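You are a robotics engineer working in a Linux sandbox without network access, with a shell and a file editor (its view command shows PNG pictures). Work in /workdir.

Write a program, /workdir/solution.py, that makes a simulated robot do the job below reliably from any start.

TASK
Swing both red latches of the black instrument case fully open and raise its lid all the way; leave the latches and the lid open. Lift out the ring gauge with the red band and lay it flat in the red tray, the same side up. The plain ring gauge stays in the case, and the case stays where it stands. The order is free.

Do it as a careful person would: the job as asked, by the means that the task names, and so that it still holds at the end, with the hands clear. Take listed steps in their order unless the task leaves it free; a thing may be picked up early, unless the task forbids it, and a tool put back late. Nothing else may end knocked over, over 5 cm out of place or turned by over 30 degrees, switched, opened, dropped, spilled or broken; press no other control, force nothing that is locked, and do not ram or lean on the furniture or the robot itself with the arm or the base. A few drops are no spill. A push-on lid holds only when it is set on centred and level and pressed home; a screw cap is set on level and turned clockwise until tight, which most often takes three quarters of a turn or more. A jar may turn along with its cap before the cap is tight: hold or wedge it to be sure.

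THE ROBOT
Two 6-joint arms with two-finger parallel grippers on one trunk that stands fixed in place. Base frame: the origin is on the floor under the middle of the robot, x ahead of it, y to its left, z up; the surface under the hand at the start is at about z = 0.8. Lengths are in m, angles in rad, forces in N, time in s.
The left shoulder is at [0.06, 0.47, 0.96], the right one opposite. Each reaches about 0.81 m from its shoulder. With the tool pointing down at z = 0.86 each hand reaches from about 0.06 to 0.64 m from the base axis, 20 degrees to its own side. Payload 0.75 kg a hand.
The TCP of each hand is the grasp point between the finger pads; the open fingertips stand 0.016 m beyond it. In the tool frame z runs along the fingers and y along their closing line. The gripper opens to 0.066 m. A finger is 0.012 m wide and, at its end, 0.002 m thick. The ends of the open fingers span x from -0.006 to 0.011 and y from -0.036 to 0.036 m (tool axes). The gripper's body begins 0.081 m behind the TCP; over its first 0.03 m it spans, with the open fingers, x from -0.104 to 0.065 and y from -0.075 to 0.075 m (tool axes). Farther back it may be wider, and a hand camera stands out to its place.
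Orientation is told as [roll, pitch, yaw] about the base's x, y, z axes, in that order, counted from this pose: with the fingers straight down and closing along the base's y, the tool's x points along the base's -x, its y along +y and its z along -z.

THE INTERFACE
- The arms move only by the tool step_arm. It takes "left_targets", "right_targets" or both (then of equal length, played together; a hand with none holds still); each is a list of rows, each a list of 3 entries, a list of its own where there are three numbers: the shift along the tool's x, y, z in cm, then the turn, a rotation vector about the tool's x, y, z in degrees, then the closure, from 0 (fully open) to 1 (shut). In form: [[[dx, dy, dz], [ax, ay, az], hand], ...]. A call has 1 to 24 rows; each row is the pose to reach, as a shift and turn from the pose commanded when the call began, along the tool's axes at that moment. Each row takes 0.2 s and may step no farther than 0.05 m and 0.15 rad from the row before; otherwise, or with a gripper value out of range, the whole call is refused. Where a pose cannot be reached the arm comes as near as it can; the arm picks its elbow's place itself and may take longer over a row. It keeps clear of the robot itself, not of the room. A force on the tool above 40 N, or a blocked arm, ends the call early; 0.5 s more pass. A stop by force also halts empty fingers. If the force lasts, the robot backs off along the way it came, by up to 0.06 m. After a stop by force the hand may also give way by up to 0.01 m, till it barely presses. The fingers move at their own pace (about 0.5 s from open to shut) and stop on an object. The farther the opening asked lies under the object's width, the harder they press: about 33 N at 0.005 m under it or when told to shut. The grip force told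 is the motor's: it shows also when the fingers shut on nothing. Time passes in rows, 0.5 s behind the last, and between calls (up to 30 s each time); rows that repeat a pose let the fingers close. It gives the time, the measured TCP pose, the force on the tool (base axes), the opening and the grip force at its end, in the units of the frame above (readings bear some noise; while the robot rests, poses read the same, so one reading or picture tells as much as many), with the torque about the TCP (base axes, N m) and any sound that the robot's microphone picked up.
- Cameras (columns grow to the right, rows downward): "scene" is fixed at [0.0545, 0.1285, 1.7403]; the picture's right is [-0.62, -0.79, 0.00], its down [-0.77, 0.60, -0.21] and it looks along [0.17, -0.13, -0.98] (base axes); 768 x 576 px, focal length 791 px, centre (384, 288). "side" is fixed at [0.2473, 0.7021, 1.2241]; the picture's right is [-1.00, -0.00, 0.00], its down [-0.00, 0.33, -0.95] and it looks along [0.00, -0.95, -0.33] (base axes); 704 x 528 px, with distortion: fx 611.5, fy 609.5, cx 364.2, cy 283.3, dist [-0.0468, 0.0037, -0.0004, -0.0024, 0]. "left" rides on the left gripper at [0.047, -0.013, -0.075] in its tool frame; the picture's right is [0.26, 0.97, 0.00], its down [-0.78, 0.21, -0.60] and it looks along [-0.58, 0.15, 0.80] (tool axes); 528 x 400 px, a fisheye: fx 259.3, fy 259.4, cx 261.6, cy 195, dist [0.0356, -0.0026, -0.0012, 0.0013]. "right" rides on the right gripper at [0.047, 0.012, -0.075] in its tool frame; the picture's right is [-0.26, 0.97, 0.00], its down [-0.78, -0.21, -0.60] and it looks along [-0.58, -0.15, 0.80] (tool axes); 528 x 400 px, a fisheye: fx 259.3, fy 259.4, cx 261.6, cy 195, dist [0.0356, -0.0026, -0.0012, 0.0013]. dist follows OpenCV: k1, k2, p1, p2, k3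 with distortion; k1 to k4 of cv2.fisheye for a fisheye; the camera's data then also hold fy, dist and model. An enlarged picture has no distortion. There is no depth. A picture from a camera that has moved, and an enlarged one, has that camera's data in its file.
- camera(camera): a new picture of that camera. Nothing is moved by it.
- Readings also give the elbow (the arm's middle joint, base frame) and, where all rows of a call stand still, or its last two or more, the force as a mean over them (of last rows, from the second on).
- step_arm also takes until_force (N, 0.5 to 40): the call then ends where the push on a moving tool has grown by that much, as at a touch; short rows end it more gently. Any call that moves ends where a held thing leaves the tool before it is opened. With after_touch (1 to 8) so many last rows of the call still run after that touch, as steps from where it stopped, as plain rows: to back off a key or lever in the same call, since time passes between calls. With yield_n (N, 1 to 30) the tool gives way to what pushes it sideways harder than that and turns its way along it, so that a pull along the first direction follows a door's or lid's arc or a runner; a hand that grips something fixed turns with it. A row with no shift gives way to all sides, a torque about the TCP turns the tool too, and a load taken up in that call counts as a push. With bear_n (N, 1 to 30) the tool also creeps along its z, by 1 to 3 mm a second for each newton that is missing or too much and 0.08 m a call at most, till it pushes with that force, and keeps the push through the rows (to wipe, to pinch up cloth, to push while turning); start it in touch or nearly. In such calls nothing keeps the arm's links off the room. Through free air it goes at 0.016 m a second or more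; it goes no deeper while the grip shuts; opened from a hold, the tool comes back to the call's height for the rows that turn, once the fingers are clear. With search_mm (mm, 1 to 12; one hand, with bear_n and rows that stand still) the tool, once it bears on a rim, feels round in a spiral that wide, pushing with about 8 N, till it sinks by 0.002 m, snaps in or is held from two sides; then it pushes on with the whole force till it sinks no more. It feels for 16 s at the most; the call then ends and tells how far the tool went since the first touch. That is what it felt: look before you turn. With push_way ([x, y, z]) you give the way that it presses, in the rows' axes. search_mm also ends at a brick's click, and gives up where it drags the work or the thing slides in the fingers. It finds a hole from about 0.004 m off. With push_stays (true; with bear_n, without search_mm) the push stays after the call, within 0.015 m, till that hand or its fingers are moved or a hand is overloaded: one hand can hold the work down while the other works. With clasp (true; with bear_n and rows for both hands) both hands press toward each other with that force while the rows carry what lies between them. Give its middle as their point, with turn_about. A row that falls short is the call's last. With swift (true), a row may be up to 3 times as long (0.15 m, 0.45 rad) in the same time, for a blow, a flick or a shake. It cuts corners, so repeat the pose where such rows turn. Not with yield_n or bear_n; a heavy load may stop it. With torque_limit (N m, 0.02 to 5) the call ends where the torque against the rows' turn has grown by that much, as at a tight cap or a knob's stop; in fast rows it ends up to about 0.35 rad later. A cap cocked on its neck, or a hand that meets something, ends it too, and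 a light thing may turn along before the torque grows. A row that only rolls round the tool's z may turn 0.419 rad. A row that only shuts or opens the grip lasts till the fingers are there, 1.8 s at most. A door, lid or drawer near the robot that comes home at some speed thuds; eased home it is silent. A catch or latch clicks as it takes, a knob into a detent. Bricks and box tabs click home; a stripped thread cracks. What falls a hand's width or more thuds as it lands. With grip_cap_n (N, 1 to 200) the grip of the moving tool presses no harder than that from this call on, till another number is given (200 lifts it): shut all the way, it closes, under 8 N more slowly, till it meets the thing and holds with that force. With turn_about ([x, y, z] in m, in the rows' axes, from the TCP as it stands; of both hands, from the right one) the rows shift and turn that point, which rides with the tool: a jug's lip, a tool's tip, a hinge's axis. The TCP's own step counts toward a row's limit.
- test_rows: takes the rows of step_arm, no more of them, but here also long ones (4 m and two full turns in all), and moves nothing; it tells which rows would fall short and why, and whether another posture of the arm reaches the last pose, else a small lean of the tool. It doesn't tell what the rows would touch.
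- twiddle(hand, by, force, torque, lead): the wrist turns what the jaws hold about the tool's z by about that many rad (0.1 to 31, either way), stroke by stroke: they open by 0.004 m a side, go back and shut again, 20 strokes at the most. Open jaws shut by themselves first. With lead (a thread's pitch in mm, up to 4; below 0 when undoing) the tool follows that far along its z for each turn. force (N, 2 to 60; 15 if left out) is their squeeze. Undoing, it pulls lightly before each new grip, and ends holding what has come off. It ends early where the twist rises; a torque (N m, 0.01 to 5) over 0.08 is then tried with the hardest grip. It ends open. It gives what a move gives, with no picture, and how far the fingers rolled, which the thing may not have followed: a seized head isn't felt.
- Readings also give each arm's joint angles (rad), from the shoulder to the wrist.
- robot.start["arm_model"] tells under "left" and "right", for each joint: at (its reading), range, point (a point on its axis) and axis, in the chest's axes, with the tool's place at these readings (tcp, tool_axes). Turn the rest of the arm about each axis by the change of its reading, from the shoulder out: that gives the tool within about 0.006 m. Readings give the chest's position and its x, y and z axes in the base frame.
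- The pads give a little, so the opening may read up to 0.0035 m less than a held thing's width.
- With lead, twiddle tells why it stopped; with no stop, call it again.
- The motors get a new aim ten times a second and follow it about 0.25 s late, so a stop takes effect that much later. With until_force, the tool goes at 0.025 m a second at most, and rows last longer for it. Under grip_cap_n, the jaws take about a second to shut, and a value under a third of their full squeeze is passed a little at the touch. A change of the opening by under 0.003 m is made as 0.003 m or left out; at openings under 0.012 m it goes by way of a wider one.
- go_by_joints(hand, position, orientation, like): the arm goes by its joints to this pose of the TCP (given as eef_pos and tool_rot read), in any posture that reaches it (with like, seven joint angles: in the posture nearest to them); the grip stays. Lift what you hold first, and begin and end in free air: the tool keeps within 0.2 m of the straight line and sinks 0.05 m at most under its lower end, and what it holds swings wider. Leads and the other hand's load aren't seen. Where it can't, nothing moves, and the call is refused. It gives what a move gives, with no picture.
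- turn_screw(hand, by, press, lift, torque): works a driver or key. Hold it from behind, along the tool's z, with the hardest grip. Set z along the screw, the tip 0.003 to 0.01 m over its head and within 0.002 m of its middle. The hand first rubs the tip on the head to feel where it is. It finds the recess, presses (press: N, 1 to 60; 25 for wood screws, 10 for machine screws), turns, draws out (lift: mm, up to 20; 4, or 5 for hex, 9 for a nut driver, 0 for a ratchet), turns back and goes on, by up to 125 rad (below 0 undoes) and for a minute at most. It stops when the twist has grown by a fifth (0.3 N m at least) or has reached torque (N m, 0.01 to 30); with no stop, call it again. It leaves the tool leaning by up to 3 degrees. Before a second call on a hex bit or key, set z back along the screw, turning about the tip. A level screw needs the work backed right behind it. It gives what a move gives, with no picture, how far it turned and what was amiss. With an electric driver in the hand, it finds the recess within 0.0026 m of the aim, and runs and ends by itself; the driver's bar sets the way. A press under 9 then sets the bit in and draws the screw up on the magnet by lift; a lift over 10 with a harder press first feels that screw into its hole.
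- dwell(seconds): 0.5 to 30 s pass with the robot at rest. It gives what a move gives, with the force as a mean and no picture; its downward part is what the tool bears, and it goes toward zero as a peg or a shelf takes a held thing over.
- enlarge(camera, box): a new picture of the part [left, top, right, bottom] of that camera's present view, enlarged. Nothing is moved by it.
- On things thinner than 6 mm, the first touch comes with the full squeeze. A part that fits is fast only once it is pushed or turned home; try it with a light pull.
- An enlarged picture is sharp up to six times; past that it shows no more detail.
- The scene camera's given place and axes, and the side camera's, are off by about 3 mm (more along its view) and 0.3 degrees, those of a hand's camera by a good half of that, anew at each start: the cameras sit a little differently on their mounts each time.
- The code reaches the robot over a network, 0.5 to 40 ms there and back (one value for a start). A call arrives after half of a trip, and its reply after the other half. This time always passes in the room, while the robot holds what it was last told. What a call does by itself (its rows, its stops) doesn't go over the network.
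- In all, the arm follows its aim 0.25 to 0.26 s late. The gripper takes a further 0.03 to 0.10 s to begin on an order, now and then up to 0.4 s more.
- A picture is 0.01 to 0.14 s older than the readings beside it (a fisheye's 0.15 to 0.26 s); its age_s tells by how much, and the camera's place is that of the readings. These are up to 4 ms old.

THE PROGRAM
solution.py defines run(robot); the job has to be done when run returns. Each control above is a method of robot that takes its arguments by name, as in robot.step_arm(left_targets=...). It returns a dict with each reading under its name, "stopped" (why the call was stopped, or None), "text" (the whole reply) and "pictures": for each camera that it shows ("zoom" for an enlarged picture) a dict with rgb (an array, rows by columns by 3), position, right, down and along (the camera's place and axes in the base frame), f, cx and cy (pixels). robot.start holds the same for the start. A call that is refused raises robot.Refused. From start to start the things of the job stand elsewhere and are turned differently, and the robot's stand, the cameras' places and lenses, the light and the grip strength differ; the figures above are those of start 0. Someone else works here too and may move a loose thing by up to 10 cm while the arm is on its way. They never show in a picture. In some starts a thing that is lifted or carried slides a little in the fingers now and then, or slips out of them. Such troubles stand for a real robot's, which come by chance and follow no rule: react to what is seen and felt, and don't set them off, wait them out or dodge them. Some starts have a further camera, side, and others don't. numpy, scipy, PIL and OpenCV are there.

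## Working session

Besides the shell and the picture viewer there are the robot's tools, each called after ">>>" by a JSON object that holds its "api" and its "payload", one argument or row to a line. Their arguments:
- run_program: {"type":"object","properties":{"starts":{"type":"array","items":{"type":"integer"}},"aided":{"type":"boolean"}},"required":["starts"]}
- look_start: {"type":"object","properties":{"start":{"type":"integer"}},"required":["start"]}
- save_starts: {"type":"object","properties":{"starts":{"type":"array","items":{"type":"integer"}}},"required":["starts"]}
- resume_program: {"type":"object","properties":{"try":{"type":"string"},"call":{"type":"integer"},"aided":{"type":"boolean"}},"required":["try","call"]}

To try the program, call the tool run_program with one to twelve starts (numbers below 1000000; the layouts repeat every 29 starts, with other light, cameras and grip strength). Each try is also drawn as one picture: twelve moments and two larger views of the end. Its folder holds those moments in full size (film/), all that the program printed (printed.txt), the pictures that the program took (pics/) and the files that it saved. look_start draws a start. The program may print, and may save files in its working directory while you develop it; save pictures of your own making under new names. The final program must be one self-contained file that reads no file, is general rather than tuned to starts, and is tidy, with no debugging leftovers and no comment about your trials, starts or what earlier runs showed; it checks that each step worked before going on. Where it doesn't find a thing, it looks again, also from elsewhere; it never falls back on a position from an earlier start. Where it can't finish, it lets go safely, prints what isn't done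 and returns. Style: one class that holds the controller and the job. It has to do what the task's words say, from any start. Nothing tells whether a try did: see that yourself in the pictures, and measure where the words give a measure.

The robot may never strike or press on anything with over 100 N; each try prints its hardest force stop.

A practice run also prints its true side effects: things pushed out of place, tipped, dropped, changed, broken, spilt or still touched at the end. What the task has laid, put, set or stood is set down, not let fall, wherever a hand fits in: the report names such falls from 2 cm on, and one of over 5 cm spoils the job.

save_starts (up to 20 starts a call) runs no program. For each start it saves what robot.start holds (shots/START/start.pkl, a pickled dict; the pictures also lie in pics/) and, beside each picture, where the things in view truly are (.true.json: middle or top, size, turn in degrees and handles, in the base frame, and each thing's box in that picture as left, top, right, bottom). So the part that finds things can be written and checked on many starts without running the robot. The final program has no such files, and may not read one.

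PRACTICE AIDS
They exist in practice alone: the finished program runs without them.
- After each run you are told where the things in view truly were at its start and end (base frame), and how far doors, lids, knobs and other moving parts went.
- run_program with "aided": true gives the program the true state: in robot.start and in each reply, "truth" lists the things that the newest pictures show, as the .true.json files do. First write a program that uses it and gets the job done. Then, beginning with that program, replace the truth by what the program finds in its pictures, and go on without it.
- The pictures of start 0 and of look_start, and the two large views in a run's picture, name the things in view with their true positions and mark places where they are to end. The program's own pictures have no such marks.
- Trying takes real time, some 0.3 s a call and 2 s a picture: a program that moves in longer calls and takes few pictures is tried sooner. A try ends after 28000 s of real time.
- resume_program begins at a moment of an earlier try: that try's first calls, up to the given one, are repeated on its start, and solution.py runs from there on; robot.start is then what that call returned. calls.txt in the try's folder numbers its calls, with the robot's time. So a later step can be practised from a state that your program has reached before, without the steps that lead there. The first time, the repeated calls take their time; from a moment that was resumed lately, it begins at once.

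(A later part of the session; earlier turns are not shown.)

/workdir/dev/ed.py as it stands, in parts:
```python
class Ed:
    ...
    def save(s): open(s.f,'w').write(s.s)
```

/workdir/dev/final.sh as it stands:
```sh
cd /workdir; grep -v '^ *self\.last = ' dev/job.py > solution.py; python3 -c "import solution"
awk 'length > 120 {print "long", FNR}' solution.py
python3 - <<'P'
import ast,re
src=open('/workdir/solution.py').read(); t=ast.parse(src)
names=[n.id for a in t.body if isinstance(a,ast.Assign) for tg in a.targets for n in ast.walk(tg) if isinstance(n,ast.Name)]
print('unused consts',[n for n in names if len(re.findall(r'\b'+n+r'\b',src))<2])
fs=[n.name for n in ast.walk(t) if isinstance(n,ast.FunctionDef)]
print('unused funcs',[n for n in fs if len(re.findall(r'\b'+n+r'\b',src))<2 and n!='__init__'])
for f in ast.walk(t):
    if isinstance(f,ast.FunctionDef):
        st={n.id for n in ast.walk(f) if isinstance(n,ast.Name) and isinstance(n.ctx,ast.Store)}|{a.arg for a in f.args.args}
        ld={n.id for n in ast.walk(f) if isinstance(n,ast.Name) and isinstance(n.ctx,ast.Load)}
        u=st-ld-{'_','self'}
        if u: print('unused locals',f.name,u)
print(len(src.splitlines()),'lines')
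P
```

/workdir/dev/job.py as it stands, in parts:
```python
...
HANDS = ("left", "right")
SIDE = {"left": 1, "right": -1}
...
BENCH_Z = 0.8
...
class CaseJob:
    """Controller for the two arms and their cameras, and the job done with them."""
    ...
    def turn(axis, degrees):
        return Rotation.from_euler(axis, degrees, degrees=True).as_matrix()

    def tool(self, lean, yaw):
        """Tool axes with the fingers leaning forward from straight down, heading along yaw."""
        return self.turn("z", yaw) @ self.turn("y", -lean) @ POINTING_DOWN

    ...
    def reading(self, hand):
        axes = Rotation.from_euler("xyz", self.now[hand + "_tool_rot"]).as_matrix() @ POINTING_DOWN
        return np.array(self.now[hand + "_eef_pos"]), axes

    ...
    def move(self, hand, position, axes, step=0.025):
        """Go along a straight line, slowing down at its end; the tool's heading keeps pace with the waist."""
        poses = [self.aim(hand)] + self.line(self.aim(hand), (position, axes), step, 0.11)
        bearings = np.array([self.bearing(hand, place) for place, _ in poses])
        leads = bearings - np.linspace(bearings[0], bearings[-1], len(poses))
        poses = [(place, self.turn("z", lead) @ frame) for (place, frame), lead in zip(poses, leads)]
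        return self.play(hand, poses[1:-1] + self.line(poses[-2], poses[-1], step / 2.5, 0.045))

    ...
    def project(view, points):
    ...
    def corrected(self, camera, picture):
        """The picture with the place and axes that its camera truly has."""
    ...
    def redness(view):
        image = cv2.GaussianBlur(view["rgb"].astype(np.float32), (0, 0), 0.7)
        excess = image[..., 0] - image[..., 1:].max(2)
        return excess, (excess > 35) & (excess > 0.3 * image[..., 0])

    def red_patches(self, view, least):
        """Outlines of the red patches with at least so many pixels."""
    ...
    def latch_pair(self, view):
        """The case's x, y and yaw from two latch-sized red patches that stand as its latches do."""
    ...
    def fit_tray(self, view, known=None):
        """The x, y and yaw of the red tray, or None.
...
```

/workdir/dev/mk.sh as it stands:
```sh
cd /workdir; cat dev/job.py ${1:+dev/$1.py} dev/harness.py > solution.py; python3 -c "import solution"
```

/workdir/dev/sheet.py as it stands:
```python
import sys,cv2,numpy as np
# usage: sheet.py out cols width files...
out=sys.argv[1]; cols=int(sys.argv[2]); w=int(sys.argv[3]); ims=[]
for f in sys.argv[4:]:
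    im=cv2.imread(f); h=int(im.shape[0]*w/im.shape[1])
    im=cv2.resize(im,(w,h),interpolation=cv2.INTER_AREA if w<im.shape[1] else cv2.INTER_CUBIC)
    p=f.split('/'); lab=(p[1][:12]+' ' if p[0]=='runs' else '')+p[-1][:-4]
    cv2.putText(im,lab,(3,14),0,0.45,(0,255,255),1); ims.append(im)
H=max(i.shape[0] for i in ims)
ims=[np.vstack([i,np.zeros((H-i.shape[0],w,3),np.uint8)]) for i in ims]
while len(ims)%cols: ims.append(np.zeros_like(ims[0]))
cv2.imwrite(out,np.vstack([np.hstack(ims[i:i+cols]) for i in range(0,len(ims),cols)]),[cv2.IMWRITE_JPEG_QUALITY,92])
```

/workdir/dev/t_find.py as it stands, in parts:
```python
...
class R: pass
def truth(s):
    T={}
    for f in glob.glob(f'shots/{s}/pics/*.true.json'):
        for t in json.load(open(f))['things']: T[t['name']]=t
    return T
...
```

```bash
cd /workdir; P=runs/034_start88/pics; ls $P | grep png; python3 dev/sheet.py /tmp/s88.png 3 528 $(ls $P/*.png | grep -v 000_ | head -5) $P/000_scene.png; ls shots | wc -l; ls dev/t_*
```

```text
000_left.png
000_right.png
000_scene.png
000_side.png
004_scene.png
006_left.png
010_right.png
014_left.png
018_right.png
29
dev/t_band.py
dev/t_block.py
dev/t_cal.py
dev/t_cal2.py
dev/t_disc.py
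dev/t_find.py
dev/t_lag.py
dev/t_latch.py
dev/t_latch2.py
dev/t_lean.py
dev/t_lean2.py
dev/t_path.py
dev/t_plan.py
dev/t_plan2.py
dev/t_post.py
dev/t_ring.py
dev/t_ring3.py
dev/t_ring4.py
dev/t_slide.py
dev/t_tray2.py
dev/t_wall.py
```

View /tmp/s88.png

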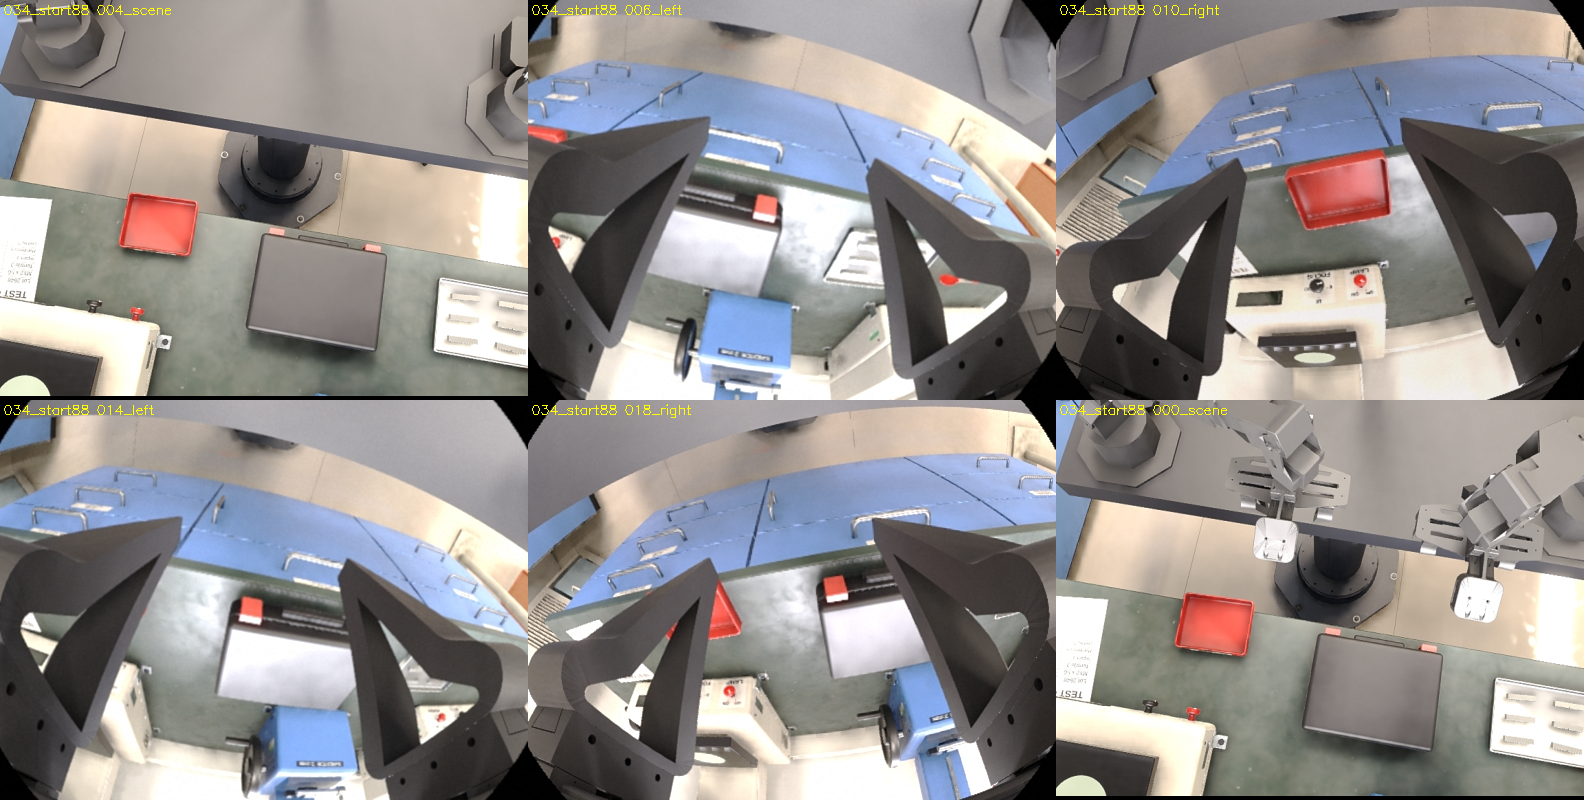

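```bash
cd /workdir && cat dev/t_find.py; cat runs/034_start88/pics/004_scene.json; python3 - <<'E'
import numpy as np, cv2
from PIL import Image
im=np.array(Image.open('runs/034_start88/pics/004_scene.png').convert('RGB'))
for u,v in((403,337),(542,360),(230,330)):
    print(im[v-2:v+3,u-3:u+4].reshape(-1,3).mean(0))
Image.fromarray(im[300:400,370:590]).resize((1320,600),Image.NEAREST).save('/tmp/z.png')
E
sed -n 325,365p solution.py
```

```text
import sys,pickle,json,glob,numpy as np,time
sys.path.insert(0,'dev'); from job import *
class R: pass
def truth(s):
    T={}
    for f in glob.glob(f'shots/{s}/pics/*.true.json'):
        for t in json.load(open(f))['things']: T[t['name']]=t
    return T
if __name__=='__main__':
  for s in range(29):
    r=R(); r.start=pickle.load(open(f'shots/{s}/start.pkl','rb')); j=CaseJob(r); T=truth(s); o=[]
    for cam in ('scene','left','right'):
        p=j.latch_pair(j.corrected(cam,r.start['pictures'][cam]))
        o.append('-' if not p else str([np.round((p[0][k]-T[k+' case latch']['pivot'])[:2]*1000).astype(int).tolist() for k in HANDS]+[round(p[1])]).replace(' ',''))
    t=time.time()
    for h in HANDS: j.calibrate(h,r.start['pictures'][h]); o.append(str(np.round(j.camera_error[h]*1000,1).tolist()).replace(' ',''))
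    print(s,*o)
{"position": [0.5548, 0.0265, 1.7524], "right": [-0.1706, 0.9853, 0.0], "down": [0.956, 0.1655, -0.2422], "along": [-0.2387, -0.0413, -0.9702], "f": 697.4, "cx": 384.0, "cy": 288.0, "age_s": 0.085}[254.02857143 190.42857143 176.51428571]
[253.68571429 194.         179.4       ]
[255.         127.85714286 110.77142857]
        if view.get("model") == "fisheye":
            radius = np.hypot(x, y) + 1e-12
            angle = np.arctan2(radius, z)
            scale = angle * np.polyval([*view["dist"][::-1], 1], angle ** 2) / radius
        else:
            scale = 1 / z
        return np.stack([view["cx"] + view["f"] * x * scale,
                         view["cy"] + view.get("fy", view["f"]) * y * scale], -1)

    @staticmethod
    def rays(view, pixels):
        flat = (np.atleast_2d(pixels) - [view["cx"], view["cy"]]) / [view["f"], view.get("fy", view["f"])]
        if view.get("model") == "fisheye":
            radius = np.linalg.norm(flat, axis=1) + 1e-12
            angle = radius
            for _ in range(8):
                angle = radius / np.polyval([*view["dist"][::-1], 1], angle ** 2)
            local = np.c_[flat * (np.sin(angle) / radius)[:, None], np.cos(angle)]
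        else:
            if "dist" in view:
                flat = cv2.undistortPoints(flat[:, None], np.eye(3), np.array(view["dist"]))[:, 0]
            local = np.c_[flat, np.ones(len(flat))]
        world = local @ np.array([view["right"], view["down"], view["along"]])
        return world / np.linalg.norm(world, axis=1, keepdims=True)

    def on_level(self, view, pixels, z):
        """Where the pixels' rays meet the level plane at height z."""
        rays = self.rays(view, pixels)
        return view["position"] + rays * ((z - view["position"][2]) / np.minimum(rays[:, 2:], -1e-3))

    def corrected(self, camera, picture):
        """The picture with the place and axes that its camera truly has."""
        view = dict(picture, position=np.array(picture["position"], float))
        if camera in HANDS:
            (read, read_axes), (position, axes) = self.reading(camera), self.pose(camera)
            view["position"] = position + axes @ (read_axes.T @ (view["position"] - read) - self.camera_error[camera])
            view.update({key: axes @ read_axes.T @ view[key] for key in ("right", "down", "along")})
        return view

    def look(self, camera):
        picture = self.robot.camera(camera=camera)["pictures"][camera]
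```

View /tmp/z.png

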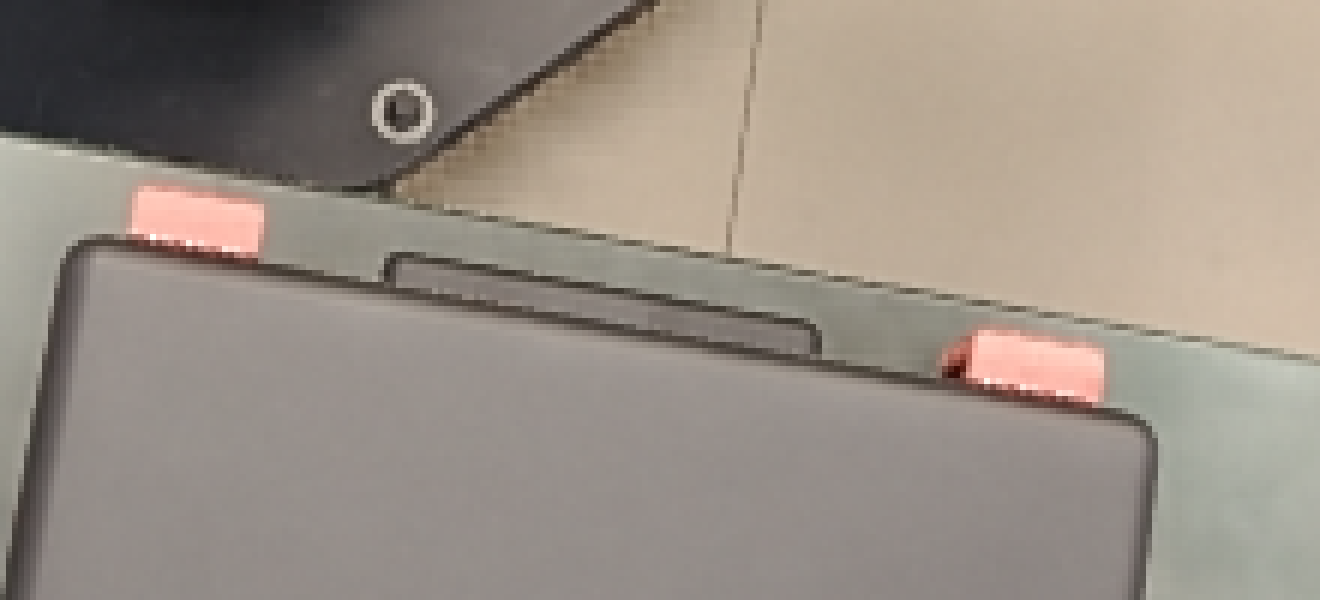

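>>> {"api": "save_starts", "payload": {
  "starts": [1000,1001,1002,1003,1004,1005,1006,1007,1008,1009,1010,1011,1012,1013,1014,1015,1016,1017,1018,1019]
}}

```text
shots/1000: start.pkl, pics/000_scene.true.json, pics/000_right.true.json, pics/000_left.true.json, pics/000_side.true.json
shots/1001: start.pkl, pics/000_scene.true.json, pics/000_right.true.json, pics/000_left.true.json, pics/000_side.true.json
shots/1002: start.pkl, pics/000_scene.true.json, pics/000_right.true.json, pics/000_left.true.json, pics/000_side.true.json
shots/1003: start.pkl, pics/000_scene.true.json, pics/000_right.true.json, pics/000_left.true.json, pics/000_side.true.json
shots/1004: start.pkl, pics/000_scene.true.json, pics/000_right.true.json, pics/000_left.true.json, pics/000_side.true.json
shots/1005: start.pkl, pics/000_scene.true.json, pics/000_right.true.json, pics/000_left.true.json, pics/000_side.true.json
shots/1006: start.pkl, pics/000_scene.true.json, pics/000_right.true.json, pics/000_left.true.json, pics/000_side.true.json
shots/1007: start.pkl, pics/000_scene.true.json, pics/000_right.true.json, pics/000_left.true.json, pics/000_side.true.json
shots/1008: start.pkl, pics/000_scene.true.json, pics/000_right.true.json, pics/000_left.true.json, pics/000_side.true.json
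shots/1009: start.pkl, pics/000_scene.true.json, pics/000_right.true.json, pics/000_left.true.json, pics/000_side.true.json
shots/1010: start.pkl, pics/000_scene.true.json, pics/000_right.true.json, pics/000_left.true.json, pics/000_side.true.json
shots/1011: start.pkl, pics/000_scene.true.json, pics/000_right.true.json, pics/000_left.true.json, pics/000_side.true.json
shots/1012: start.pkl, pics/000_scene.true.json, pics/000_right.true.json, pics/000_left.true.json, pics/000_side.true.json
shots/1013: start.pkl, pics/000_scene.true.json, pics/000_right.true.json, pics/000_left.true.json, pics/000_side.true.json
shots/1014: start.pkl, pics/000_scene.true.json, pics/000_right.true.json, pics/000_left.true.json, pics/000_side.true.json
shots/1015: start.pkl, pics/000_scene.true.json, pics/000_right.true.json, pics/000_left.true.json, pics/000_side.true.json
shots/1016: start.pkl, pics/000_scene.true.json, pics/000_right.true.json, pics/000_left.true.json, pics/000_side.true.json
shots/1017: start.pkl, pics/000_scene.true.json, pics/000_right.true.json, pics/000_left.true.json, pics/000_side.true.json
shots/1018: start.pkl, pics/000_scene.true.json, pics/000_right.true.json, pics/000_left.true.json, pics/000_side.true.json
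shots/1019: start.pkl, pics/000_scene.true.json, pics/000_right.true.json, pics/000_left.true.json, pics/000_side.true.json
```

>>> {"api": "save_starts", "payload": {
  "starts": [1020,1021,1022,1023,1024,1025,1026,1027,1028,1029,1030,1031,1032,1033,1034,1035,1036,1037,1038,1039]
}}

```text
shots/1020: start.pkl, pics/000_scene.true.json, pics/000_right.true.json, pics/000_left.true.json, pics/000_side.true.json
shots/1021: start.pkl, pics/000_scene.true.json, pics/000_right.true.json, pics/000_left.true.json, pics/000_side.true.json
shots/1022: start.pkl, pics/000_scene.true.json, pics/000_right.true.json, pics/000_left.true.json, pics/000_side.true.json
shots/1023: start.pkl, pics/000_scene.true.json, pics/000_right.true.json, pics/000_left.true.json, pics/000_side.true.json
shots/1024: start.pkl, pics/000_scene.true.json, pics/000_right.true.json, pics/000_left.true.json, pics/000_side.true.json
shots/1025: start.pkl, pics/000_scene.true.json, pics/000_right.true.json, pics/000_left.true.json, pics/000_side.true.json
shots/1026: start.pkl, pics/000_scene.true.json, pics/000_right.true.json, pics/000_left.true.json, pics/000_side.true.json
shots/1027: start.pkl, pics/000_scene.true.json, pics/000_right.true.json, pics/000_left.true.json, pics/000_side.true.json
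shots/1028: start.pkl, pics/000_scene.true.json, pics/000_right.true.json, pics/000_left.true.json, pics/000_side.true.json
shots/1029: start.pkl, pics/000_scene.true.json, pics/000_right.true.json, pics/000_left.true.json, pics/000_side.true.json
shots/1030: start.pkl, pics/000_scene.true.json, pics/000_right.true.json, pics/000_left.true.json, pics/000_side.true.json
shots/1031: start.pkl, pics/000_scene.true.json, pics/000_right.true.json, pics/000_left.true.json, pics/000_side.true.json
shots/1032: start.pkl, pics/000_scene.true.json, pics/000_right.true.json, pics/000_left.true.json, pics/000_side.true.json
shots/1033: start.pkl, pics/000_scene.true.json, pics/000_right.true.json, pics/000_left.true.json, pics/000_side.true.json
shots/1034: start.pkl, pics/000_scene.true.json, pics/000_right.true.json, pics/000_left.true.json, pics/000_side.true.json
shots/1035: start.pkl, pics/000_scene.true.json, pics/000_right.true.json, pics/000_left.true.json, pics/000_side.true.json
shots/1036: start.pkl, pics/000_scene.true.json, pics/000_right.true.json, pics/000_left.true.json, pics/000_side.true.json
shots/1037: start.pkl, pics/000_scene.true.json, pics/000_right.true.json, pics/000_left.true.json, pics/000_side.true.json
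shots/1038: start.pkl, pics/000_scene.true.json, pics/000_right.true.json, pics/000_left.true.json, pics/000_side.true.json
shots/1039: start.pkl, pics/000_scene.true.json, pics/000_right.true.json, pics/000_left.true.json, pics/000_side.true.json
```

>>> {"api": "save_starts", "payload": {
  "starts": [1040,1041,1042,1043,1044,1045,1046,1047,1048,1049,1050,1051,1052,1053,1054,1055,1056,1057,1058,1059]
}}

```text
shots/1040: start.pkl, pics/000_scene.true.json, pics/000_right.true.json, pics/000_left.true.json, pics/000_side.true.json
shots/1041: start.pkl, pics/000_scene.true.json, pics/000_right.true.json, pics/000_left.true.json, pics/000_side.true.json
shots/1042: start.pkl, pics/000_scene.true.json, pics/000_right.true.json, pics/000_left.true.json, pics/000_side.true.json
shots/1043: start.pkl, pics/000_scene.true.json, pics/000_right.true.json, pics/000_left.true.json, pics/000_side.true.json
shots/1044: start.pkl, pics/000_scene.true.json, pics/000_right.true.json, pics/000_left.true.json, pics/000_side.true.json
shots/1045: start.pkl, pics/000_scene.true.json, pics/000_right.true.json, pics/000_left.true.json, pics/000_side.true.json
shots/1046: start.pkl, pics/000_scene.true.json, pics/000_right.true.json, pics/000_left.true.json, pics/000_side.true.json
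shots/1047: start.pkl, pics/000_scene.true.json, pics/000_right.true.json, pics/000_left.true.json, pics/000_side.true.json
shots/1048: start.pkl, pics/000_scene.true.json, pics/000_right.true.json, pics/000_left.true.json, pics/000_side.true.json
shots/1049: start.pkl, pics/000_scene.true.json, pics/000_right.true.json, pics/000_left.true.json, pics/000_side.true.json
shots/1050: start.pkl, pics/000_scene.true.json, pics/000_right.true.json, pics/000_left.true.json, pics/000_side.true.json
shots/1051: start.pkl, pics/000_scene.true.json, pics/000_right.true.json, pics/000_left.true.json, pics/000_side.true.json
shots/1052: start.pkl, pics/000_scene.true.json, pics/000_right.true.json, pics/000_left.true.json, pics/000_side.true.json
shots/1053: start.pkl, pics/000_scene.true.json, pics/000_right.true.json, pics/000_left.true.json, pics/000_side.true.json
shots/1054: start.pkl, pics/000_scene.true.json, pics/000_right.true.json, pics/000_left.true.json, pics/000_side.true.json
shots/1055: start.pkl, pics/000_scene.true.json, pics/000_right.true.json, pics/000_left.true.json, pics/000_side.true.json
shots/1056: start.pkl, pics/000_scene.true.json, pics/000_right.true.json, pics/000_left.true.json, pics/000_side.true.json
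shots/1057: start.pkl, pics/000_scene.true.json, pics/000_right.true.json, pics/000_left.true.json, pics/000_side.true.json
shots/1058: start.pkl, pics/000_scene.true.json, pics/000_right.true.json, pics/000_left.true.json, pics/000_side.true.json
shots/1059: start.pkl, pics/000_scene.true.json, pics/000_right.true.json, pics/000_left.true.json, pics/000_side.true.json
```

>>> {"api": "save_starts", "payload": {
  "starts": [1060,1061,1062,1063,1064,1065,1066,1067,1068,1069,1070,1071,1072,1073,1074,1075,1076,1077,1078,1079]
}}

```text
shots/1060: start.pkl, pics/000_scene.true.json, pics/000_right.true.json, pics/000_left.true.json, pics/000_side.true.json
shots/1061: start.pkl, pics/000_scene.true.json, pics/000_right.true.json, pics/000_left.true.json, pics/000_side.true.json
shots/1062: start.pkl, pics/000_scene.true.json, pics/000_right.true.json, pics/000_left.true.json, pics/000_side.true.json
shots/1063: start.pkl, pics/000_scene.true.json, pics/000_right.true.json, pics/000_left.true.json, pics/000_side.true.json
shots/1064: start.pkl, pics/000_scene.true.json, pics/000_right.true.json, pics/000_left.true.json, pics/000_side.true.json
shots/1065: start.pkl, pics/000_scene.true.json, pics/000_right.true.json, pics/000_left.true.json, pics/000_side.true.json
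shots/1066: start.pkl, pics/000_scene.true.json, pics/000_right.true.json, pics/000_left.true.json, pics/000_side.true.json
shots/1067: start.pkl, pics/000_scene.true.json, pics/000_right.true.json, pics/000_left.true.json, pics/000_side.true.json
shots/1068: start.pkl, pics/000_scene.true.json, pics/000_right.true.json, pics/000_left.true.json, pics/000_side.true.json
shots/1069: start.pkl, pics/000_scene.true.json, pics/000_right.true.json, pics/000_left.true.json, pics/000_side.true.json
shots/1070: start.pkl, pics/000_scene.true.json, pics/000_right.true.json, pics/000_left.true.json, pics/000_side.true.json
shots/1071: start.pkl, pics/000_scene.true.json, pics/000_right.true.json, pics/000_left.true.json, pics/000_side.true.json
shots/1072: start.pkl, pics/000_scene.true.json, pics/000_right.true.json, pics/000_left.true.json, pics/000_side.true.json
shots/1073: start.pkl, pics/000_scene.true.json, pics/000_right.true.json, pics/000_left.true.json, pics/000_side.true.json
shots/1074: start.pkl, pics/000_scene.true.json, pics/000_right.true.json, pics/000_left.true.json, pics/000_side.true.json
shots/1075: start.pkl, pics/000_scene.true.json, pics/000_right.true.json, pics/000_left.true.json, pics/000_side.true.json
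shots/1076: start.pkl, pics/000_scene.true.json, pics/000_right.true.json, pics/000_left.true.json, pics/000_side.true.json
shots/1077: start.pkl, pics/000_scene.true.json, pics/000_right.true.json, pics/000_left.true.json, pics/000_side.true.json
shots/1078: start.pkl, pics/000_scene.true.json, pics/000_right.true.json, pics/000_left.true.json, pics/000_side.true.json
shots/1079: start.pkl, pics/000_scene.true.json, pics/000_right.true.json, pics/000_left.true.json, pics/000_side.true.json
```

>>> {"api": "save_starts", "payload": {
  "starts": [1080,1081,1082,1083,1084,1085,1086,1087,1088,1089,1090,1091,1092,1093,1094,1095,1096,1097,1098,1099]
}}

```text
shots/1080: start.pkl, pics/000_scene.true.json, pics/000_right.true.json, pics/000_left.true.json, pics/000_side.true.json
shots/1081: start.pkl, pics/000_scene.true.json, pics/000_right.true.json, pics/000_left.true.json, pics/000_side.true.json
shots/1082: start.pkl, pics/000_scene.true.json, pics/000_right.true.json, pics/000_left.true.json, pics/000_side.true.json
shots/1083: start.pkl, pics/000_scene.true.json, pics/000_right.true.json, pics/000_left.true.json, pics/000_side.true.json
shots/1084: start.pkl, pics/000_scene.true.json, pics/000_right.true.json, pics/000_left.true.json, pics/000_side.true.json
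shots/1085: start.pkl, pics/000_scene.true.json, pics/000_right.true.json, pics/000_left.true.json, pics/000_side.true.json
shots/1086: start.pkl, pics/000_scene.true.json, pics/000_right.true.json, pics/000_left.true.json, pics/000_side.true.json
shots/1087: start.pkl, pics/000_scene.true.json, pics/000_right.true.json, pics/000_left.true.json, pics/000_side.true.json
shots/1088: start.pkl, pics/000_scene.true.json, pics/000_right.true.json, pics/000_left.true.json, pics/000_side.true.json
shots/1089: start.pkl, pics/000_scene.true.json, pics/000_right.true.json, pics/000_left.true.json, pics/000_side.true.json
shots/1090: start.pkl, pics/000_scene.true.json, pics/000_right.true.json, pics/000_left.true.json, pics/000_side.true.json
shots/1091: start.pkl, pics/000_scene.true.json, pics/000_right.true.json, pics/000_left.true.json, pics/000_side.true.json
shots/1092: start.pkl, pics/000_scene.true.json, pics/000_right.true.json, pics/000_left.true.json, pics/000_side.true.json
shots/1093: start.pkl, pics/000_scene.true.json, pics/000_right.true.json, pics/000_left.true.json, pics/000_side.true.json
shots/1094: start.pkl, pics/000_scene.true.json, pics/000_right.true.json, pics/000_left.true.json, pics/000_side.true.json
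shots/1095: start.pkl, pics/000_scene.true.json, pics/000_right.true.json, pics/000_left.true.json, pics/000_side.true.json
shots/1096: start.pkl, pics/000_scene.true.json, pics/000_right.true.json, pics/000_left.true.json, pics/000_side.true.json
shots/1097: start.pkl, pics/000_scene.true.json, pics/000_right.true.json, pics/000_left.true.json, pics/000_side.true.json
shots/1098: start.pkl, pics/000_scene.true.json, pics/000_right.true.json, pics/000_left.true.json, pics/000_side.true.json
shots/1099: start.pkl, pics/000_scene.true.json, pics/000_right.true.json, pics/000_left.true.json, pics/000_side.true.json
```

>>> {"api": "save_starts", "payload": {
  "starts": [1100,1101,1102,1103,1104,1105,1106,1107,1108,1109,1110,1111,1112,1113,1114,1115,1116,1117,1118,1119]
}}

```text
shots/1100: start.pkl, pics/000_scene.true.json, pics/000_right.true.json, pics/000_left.true.json, pics/000_side.true.json
shots/1101: start.pkl, pics/000_scene.true.json, pics/000_right.true.json, pics/000_left.true.json, pics/000_side.true.json
shots/1102: start.pkl, pics/000_scene.true.json, pics/000_right.true.json, pics/000_left.true.json, pics/000_side.true.json
shots/1103: start.pkl, pics/000_scene.true.json, pics/000_right.true.json, pics/000_left.true.json, pics/000_side.true.json
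shots/1104: start.pkl, pics/000_scene.true.json, pics/000_right.true.json, pics/000_left.true.json, pics/000_side.true.json
shots/1105: start.pkl, pics/000_scene.true.json, pics/000_right.true.json, pics/000_left.true.json, pics/000_side.true.json
shots/1106: start.pkl, pics/000_scene.true.json, pics/000_right.true.json, pics/000_left.true.json, pics/000_side.true.json
shots/1107: start.pkl, pics/000_scene.true.json, pics/000_right.true.json, pics/000_left.true.json, pics/000_side.true.json
shots/1108: start.pkl, pics/000_scene.true.json, pics/000_right.true.json, pics/000_left.true.json, pics/000_side.true.json
shots/1109: start.pkl, pics/000_scene.true.json, pics/000_right.true.json, pics/000_left.true.json, pics/000_side.true.json
shots/1110: start.pkl, pics/000_scene.true.json, pics/000_right.true.json, pics/000_left.true.json, pics/000_side.true.json
shots/1111: start.pkl, pics/000_scene.true.json, pics/000_right.true.json, pics/000_left.true.json, pics/000_side.true.json
shots/1112: start.pkl, pics/000_scene.true.json, pics/000_right.true.json, pics/000_left.true.json, pics/000_side.true.json
shots/1113: start.pkl, pics/000_scene.true.json, pics/000_right.true.json, pics/000_left.true.json, pics/000_side.true.json
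shots/1114: start.pkl, pics/000_scene.true.json, pics/000_right.true.json, pics/000_left.true.json, pics/000_side.true.json
shots/1115: start.pkl, pics/000_scene.true.json, pics/000_right.true.json, pics/000_left.true.json, pics/000_side.true.json
shots/1116: start.pkl, pics/000_scene.true.json, pics/000_right.true.json, pics/000_left.true.json, pics/000_side.true.json
shots/1117: start.pkl, pics/000_scene.true.json, pics/000_right.true.json, pics/000_left.true.json, pics/000_side.true.json
shots/1118: start.pkl, pics/000_scene.true.json, pics/000_right.true.json, pics/000_left.true.json, pics/000_side.true.json
shots/1119: start.pkl, pics/000_scene.true.json, pics/000_right.true.json, pics/000_left.true.json, pics/000_side.true.json
```

>>> {"api": "save_starts", "payload": {
  "starts": [1120,1121,1122,1123,1124,1125,1126,1127,1128,1129,1130,1131,1132,1133,1134,1135,1136,1137,1138,1139]
}}

```text
shots/1120: start.pkl, pics/000_scene.true.json, pics/000_right.true.json, pics/000_left.true.json, pics/000_side.true.json
shots/1121: start.pkl, pics/000_scene.true.json, pics/000_right.true.json, pics/000_left.true.json, pics/000_side.true.json
shots/1122: start.pkl, pics/000_scene.true.json, pics/000_right.true.json, pics/000_left.true.json, pics/000_side.true.json
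shots/1123: start.pkl, pics/000_scene.true.json, pics/000_right.true.json, pics/000_left.true.json, pics/000_side.true.json
shots/1124: start.pkl, pics/000_scene.true.json, pics/000_right.true.json, pics/000_left.true.json, pics/000_side.true.json
shots/1125: start.pkl, pics/000_scene.true.json, pics/000_right.true.json, pics/000_left.true.json, pics/000_side.true.json
shots/1126: start.pkl, pics/000_scene.true.json, pics/000_right.true.json, pics/000_left.true.json, pics/000_side.true.json
shots/1127: start.pkl, pics/000_scene.true.json, pics/000_right.true.json, pics/000_left.true.json, pics/000_side.true.json
shots/1128: start.pkl, pics/000_scene.true.json, pics/000_right.true.json, pics/000_left.true.json, pics/000_side.true.json
shots/1129: start.pkl, pics/000_scene.true.json, pics/000_right.true.json, pics/000_left.true.json, pics/000_side.true.json
shots/1130: start.pkl, pics/000_scene.true.json, pics/000_right.true.json, pics/000_left.true.json, pics/000_side.true.json
shots/1131: start.pkl, pics/000_scene.true.json, pics/000_right.true.json, pics/000_left.true.json, pics/000_side.true.json
shots/1132: start.pkl, pics/000_scene.true.json, pics/000_right.true.json, pics/000_left.true.json, pics/000_side.true.json
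shots/1133: start.pkl, pics/000_scene.true.json, pics/000_right.true.json, pics/000_left.true.json, pics/000_side.true.json
shots/1134: start.pkl, pics/000_scene.true.json, pics/000_right.true.json, pics/000_left.true.json, pics/000_side.true.json
shots/1135: start.pkl, pics/000_scene.true.json, pics/000_right.true.json, pics/000_left.true.json, pics/000_side.true.json
shots/1136: start.pkl, pics/000_scene.true.json, pics/000_right.true.json, pics/000_left.true.json, pics/000_side.true.json
shots/1137: start.pkl, pics/000_scene.true.json, pics/000_right.true.json, pics/000_left.true.json, pics/000_side.true.json
shots/1138: start.pkl, pics/000_scene.true.json, pics/000_right.true.json, pics/000_left.true.json, pics/000_side.true.json
shots/1139: start.pkl, pics/000_scene.true.json, pics/000_right.true.json, pics/000_left.true.json, pics/000_side.true.json
```

```bash
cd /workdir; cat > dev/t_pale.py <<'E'
import sys,pickle,json,glob,os,numpy as np
sys.path.insert(0,'dev'); from job import *
from t_find import truth,R
from PIL import Image
S=sorted(int(s) for s in os.listdir('shots'))
def load(s):
    r=R(); r.start=pickle.load(open(f'shots/{s}/start.pkl','rb')); j=CaseJob(r); return j,r.start,truth(s)
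def seen(s,cam):
    return {t['name']:t for t in json.load(open(f'shots/{s}/pics/000_{cam}.true.json'))['things']}
if __name__=='__main__':
    rows=[];bg=[];out=0
    for s in S:
        j,st,T=load(s); v=j.corrected('scene',st['pictures']['scene']); im=cv2.GaussianBlur(v['rgb'].astype(np.float32),(0,0),.7); V=seen(s,'scene')
        ex,m=j.redness(v)
        for k in HANDS:
            n=k+' case latch'
            if n in T:
                p=j.project(v,np.array(T[n]['pivot'])+[-.003,0,.034])[0].round().astype(int)
                if not(5<p[0]<762 and 5<p[1]<570): out+=1; print('outside',s,k,p); continue
            if n in V:
                w=np.s_[p[1]-7:p[1]+8,p[0]-7:p[0]+8]; e=ex[w].ravel(); i=np.argsort(e)[-50]
                rows.append((s,k,*im[w].reshape(-1,3)[i].round(),e[i].round(),m[w].sum()))
        far=~cv2.dilate(m.astype(np.uint8),np.ones((25,25))).astype(bool)&(im[...,0]>200)
        if far.sum()>60:
            e=ex[far]; i=np.argsort(e)[-50]; bg.append((s,*im[far][i].round(),e[i].round()))
    rows=[r for r in rows if r[2]>170]; rows.sort(key=lambda r:r[5]/r[2])
    print(len(rows)); [print(r[0],r[1],*map(int,r[2:])) for r in rows[:16]]
    bg.sort(key=lambda r:-r[4]); [print('bg',*map(int,r)) for r in bg[:10]]
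E
python3 dev/t_pale.py
```

```text
335
1096 left 173 121 107 52 44
1012 right 254 172 163 82 113
1052 left 178 120 113 58 55
1062 right 255 171 155 84 126
1097 left 250 165 154 85 127
1052 right 219 143 136 76 72
1049 right 251 163 156 88 161
1012 left 252 164 154 89 137
1077 left 249 160 150 89 92
1125 left 176 113 108 63 68
1023 left 197 126 116 71 73
1096 right 242 154 141 88 98
1133 left 249 159 142 91 131
1097 right 254 161 150 93 122
4 right 252 159 144 93 186
1119 left 254 160 145 94 151
bg 18 238 201 165 37
bg 1011 240 203 179 37
bg 1094 242 205 173 37
bg 1076 253 220 187 34
bg 1119 237 203 166 34
bg 1116 208 175 148 33
bg 1003 228 196 169 31
bg 1009 241 211 183 29
bg 1063 250 221 184 29
bg 1133 226 197 158 29
```

```bash
cd /workdir && cat > dev/t_look.py <<'E'
import sys; sys.path.insert(0,'dev')
from t_pale import *
j,st,_=load(0)
mask={}
m=np.zeros((400,528),np.uint8)
cv2.fillPoly(m,[np.array([(183,115),(184,130),(85,350),(0,400),(0,135)]),np.array([(345,156),(337,178),(368,400),(528,400),(528,232)])],1)
yy,xx=np.mgrid[:400,:528]; m|=(np.hypot(xx-262,yy-195)>268); m=cv2.dilate(m,np.ones((13,13))); m[:6]=1;m[-6:]=1;m[:,:6]=1;m[:,-6:]=1
mask={'left':m,'right':m[:,::-1]}
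Ts=[truth(s) for s in range(29)]
def view(h,p,A):
    v=dict(st['pictures'][h]); rp,rA=j.reading(h)
    v['position']=p+A@rA.T@(np.array(v['position'])-rp)
    for k in('right','down','along'): v[k]=A@rA.T@v[k]
    return v
def free(h,v,P):
    u=j.project(v,P).round().astype(int); return map_coordinates(mask[h],u.T[::-1],order=0,cval=1)==0
def sees(h,x,y,z,lean):
    a=[];b=[]
    for T in Ts:
        aa=bb=True
        for d in(-3,3):
            v=view(h,np.array([x,y*SIDE[h],z]),j.tool(lean+d,0))
            P=np.array([np.array(T[k+' case latch']['pivot'])+[0,dy,.02] for k in HANDS for dy in(-.012,.012)])
            aa&=free(h,v,P).all()
            t=T['scrap tray']; g=np.array([(p,q,0) for p in np.linspace(-.07,.07,7) for q in np.linspace(-.055,.055,7)])@j.turn('z',t['yaw']).T+t['centre']
            bb&=free(h,v,g).mean()>.93
        a.append(aa);b.append(bb)
    return np.array(a),np.array(b)
res=[]
for x,z in((.22,1.03),(.25,1.08),(.28,1.1),(.28,1.15)):
  for lean in(0,15,25,35,45):
    for ys in((.2,0),(.15,0),(.25,.05)):
        r=[sees(h,x,y,z,lean) for h in HANDS for y in ys]; a=sum(k[0]*1 for k in r); b=sum(k[1]*1 for k in r)
        res.append(((a>0).sum(),(b>0).sum(),round(a.mean(),1),round(b.mean(),1),x,z,lean,ys))
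print([float(k) for k in res[0][:4]])
for r in sorted(res,key=lambda r:-(r[0]+r[1]+r[2]+r[3]))[:8]: print(*r)
E
python3 dev/t_look.py
```

```text
[3.0, 22.0, 0.1, 0.8]
27 28 2.5 1.8 0.22 1.03 35 (0.15, 0)
27 27 2.2 1.8 0.22 1.03 35 (0.2, 0)
25 27 1.8 1.8 0.22 1.03 35 (0.25, 0.05)
24 27 2.5 1.7 0.25 1.08 25 (0.15, 0)
23 27 2.8 1.8 0.28 1.15 15 (0.15, 0)
24 26 2.3 1.7 0.25 1.08 25 (0.2, 0)
22 28 2.1 1.9 0.28 1.15 15 (0.25, 0.05)
23 26 2.4 1.7 0.28 1.15 15 (0.2, 0)
```

```bash
cd /workdir && cat >> dev/t_look.py <<'E'
print('---')
C=[(y,l) for y in(.2,.15,.1,.05,0) for l in(25,30,35,40,45)]
for x,z in((.22,1.03),(.22,1.08)):
    V={c:[sees(h,x,c[0],z,c[1]) for h in HANDS] for c in C}; out=[]
    for cs in itertools.combinations(C,3):
        a=sum(k[0]*1 for c in cs for k in V[c]); b=sum(k[1]*1 for c in cs for k in V[c])
        out.append((int(np.minimum(a,2).sum()+np.minimum(b,2).sum()),int((a>0).sum()),int((b>0).sum()),cs))
    print(x,z,*sorted(out)[::-1][:4],sep='\n')
E
python3 dev/t_look.py | sed -n '/---/,$p'; grep -n 'redness\|red_patches\|lookouts\|latch_pair' dev/job.py; cat dev/ed.py
```

```text
---
0.22
1.03
(116, 29, 29, ((0.2, 40), (0.1, 45), (0, 30)))
(116, 29, 29, ((0.2, 40), (0.05, 45), (0, 30)))
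(116, 29, 29, ((0.2, 40), (0, 30), (0, 40)))
(116, 29, 29, ((0.15, 45), (0.1, 45), (0, 30)))
0.22
1.08
(115, 29, 29, ((0.2, 35), (0.15, 35), (0, 25)))
(115, 29, 29, ((0.2, 35), (0.1, 40), (0, 25)))
(115, 29, 29, ((0.2, 35), (0.05, 40), (0, 25)))
(115, 29, 29, ((0.2, 35), (0, 25), (0, 35)))
406:    def lookouts(self):
418:    def redness(view):
423:    def red_patches(self, view, least):
425:        excess, mask = self.redness(view)
458:    def latch_pair(self, view):
461:        for outline in self.red_patches(view, 25):
479:        for view in self.lookouts():
480:            found = self.latch_pair(view)
556:        excess, _ = self.redness(view)
751:        excess, _ = self.redness(view)
835:        red = self.redness(view)[1]
885:        fine = cv2.resize(self.redness(view)[0], None, fx=3, fy=3) > 28
912:        for outline in self.red_patches(view, 400):
933:        mask = self.redness(view)[1]
963:        for view in self.lookouts():
class Ed:
    def __init__(s,f='/workdir/dev/job.py'): s.f=f; s.s=open(f).read()
    def rep(s,a,b):
        assert s.s.count(a)==1,(s.s.count(a),a); s.s=s.s.replace(a,b)
    def cut(s,a,b,new):
        i=s.s.index(a); j=s.s.index(b,i); s.s=s.s[:i]+new+s.s[j:]
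    def save(s): open(s.f,'w').write(s.s)
```

```bash
cd /workdir && cp dev/job.py dev/old/job_v9.py && python3 - <<'E'
import sys; sys.path.insert(0,'dev'); from ed import Ed
e=Ed()
e.rep('''        for y, hand in itertools.product((0.2, 0.0), HANDS):
            self.move(hand, np.array([0.22, y * SIDE[hand], 1.03]), self.tool(0, 0))
''','''        for (y, lean), hand in itertools.product(((0.0, 30), (0.2, 40), (0.0, 40)), HANDS):
            self.move(hand, np.array([0.22, y * SIDE[hand], 1.03]), self.tool(lean, 0))
''')
e.rep('''    def redness(view):
        image''','''    def redness(view, share=DEEP_RED):
        """By how much red exceeds the other colours, and where that is at least this share of it."""
        image''')
e.rep("(excess > 0.3 * image[..., 0])","(excess > share * image[..., 0])")
e.rep("def red_patches(self, view, least):","def red_patches(self, view, least, share=DEEP_RED):")
e.rep("excess, mask = self.redness(view)","excess, mask = self.redness(view, share)")
e.rep("def latch_pair(self, view):","def latch_pair(self, view, share):")
e.rep("self.red_patches(view, 25)","self.red_patches(view, 25, share)")
e.rep('''            found = self.latch_pair(view)
            if found is not None:
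''','''            found = self.latch_pair(view, DEEP_RED)
            if found is None:
                found = self.latch_pair(view, PALE_RED)
            if found is not None:
''')
e.rep('''TRAY_RIM_Z = BENCH_Z + 0.025
''','''TRAY_RIM_Z = BENCH_Z + 0.025

# The share of the red channel that the other two lack: in red paint, and in red paint under glare.
DEEP_RED, PALE_RED = 0.3, 0.17
''')
e.save()
E
cat > dev/t_pale2.py <<'E'
import sys; sys.path.insert(0,'dev')
from t_pale import *
from multiprocessing import Pool
def one(a):
    s,f=a
    if f is None:
        j,st,T=load(s); v=j.corrected('scene',st['pictures']['scene']); V=seen(s,'scene')
    else:
        j,st,T=load(s%29); v=json.load(open(f[:-3]+'json')); v['rgb']=np.array(Image.open(f).convert('RGB')); v=j.corrected('scene',v); V=T
    T=truth(s%29); o=[]
    c=(np.array(T['left case latch']['pivot'])+T['right case latch']['pivot'])/2
    for sh in(DEEP_RED,PALE_RED):
        p=j.latch_pair(v,sh); o.append(None if p is None else (round(np.linalg.norm(p[:2]-c[:2])*1000),round(np.degrees(p[2]))))
    j.case_origin=c; t=j.fit_tray(v) if 'scrap tray' in V else 0
    o.append(t if t is None or t is 0 else (round(np.linalg.norm(t[:2]-T['scrap tray']['centre'][:2])*1000),round((t[2]-T['scrap tray']['yaw']+90)%180-90)))
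    return s,f is not None,all(k+' case latch' in V for k in HANDS),*o
A=[(s,None) for s in S]; done=set()
for d in sorted(glob.glob('runs/0[23]*_start*'))[::-1]:
    s=int(d.split('start')[1]); f=glob.glob(d+'/pics/00[1-6]_scene.png')
    if f and s not in done and os.path.exists(d+'/pics/000_scene.png') and int(d[5:8])>=22 and int(d[5:8])not in(27,29,33): done.add(s); A.append((s,f[0]))
r=Pool().map(one,A); pickle.dump(r,open('/tmp/pale.pkl','wb'))
for run in(False,True):
    q=[x for x in r if x[1]==run]; print('runs' if run else 'shots',len(q))
    for i,n in((3,'deep'),(4,'pale'),(5,'tray')):
        ok=[x for x in q if x[i]]; e=np.array([x[i] for x in ok])
        print(n,len(ok),'med',np.median(abs(e),0),'bad',[(x[0],x[i]) for x in ok if x[i][0]>14 or abs(x[i][1])>(3 if i<5 else 8)],'miss',[x[0] for x in q if x[i] is None and (x[2] or i==5)])
E
nproc; time python3 -W ignore dev/t_pale2.py
```

```text
2
shots 169
deep 168 med [5. 0.] bad [] miss [1125]
pale 168 med [5. 0.] bad [] miss [1125]
tray 164 med [4. 0.] bad [(1130, (17, 1))] miss [0, 1009, 1070, 1079, 1088]
runs 87
deep 86 med [5.5 0. ] bad [] miss [88]
pale 87 med [5. 0.] bad [] miss []
tray 87 med [4. 0.] bad [] miss []
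real	2m18.918s
user	4m28.263s
sys	0m2.860s
```

```bash
cd /workdir && python3 dev/sheet.py /tmp/m.png 3 480 $(for s in 1125 0 1009 1070 1079 1088; do echo shots/$s/pics/000_scene.png; done); cat dev/e_drop.py | head -20
```

```text
_deliver = CaseJob.deliver_ring
def _drop(self, hand, axis, goal):
    if getattr(self, 'dropped', False): return _deliver(self, hand, axis, goal)
    self.dropped = True
    start = self.pads(hand); self.load[hand] = RING_WEIGHT; self.held_axis = axis @ self.aim(hand)[1]
    rng = np.random.default_rng(int(self.now['time'] * 10))
    mid = np.minimum((start[:2] + goal[:2]) / 2, [start[0], np.inf])
    path = np.r_[np.linspace(start[:2], mid, 60), np.linspace(mid, goal[:2], 60)]
    d = self.beyond_tray(path) if goal is self.tray and rng.random() < 0.35 else self.beyond_case(path)
    off = rng.uniform(-0.018, 0.018); spot = path[np.argmin(abs(d - off))]
    self.carry(hand, spot); self.grip(hand, 0.0); self.robot.say('DROP', round(off * 1000), spot)
CaseJob.deliver_ring = _drop
```

View /tmp/m.png

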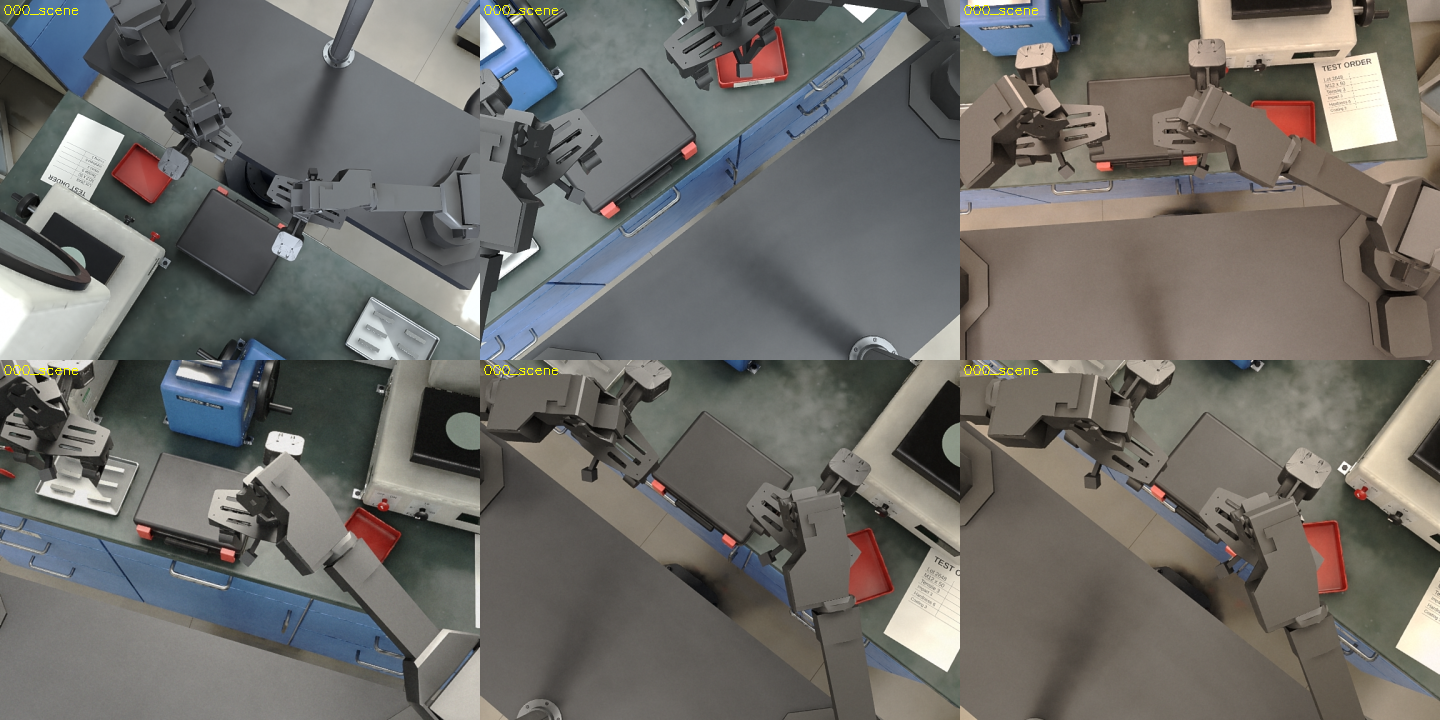

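```bash
cd /workdir; cat > dev/e_blind.py <<'E'


_look = CaseJob.look
def _blind(self, camera):
    view = _look(self, camera)
    return dict(view, rgb=np.zeros_like(view['rgb'])) if camera == 'scene' else view
CaseJob.look = _blind
E
sh dev/mk.sh e_blind
```

```text
(no output)
```

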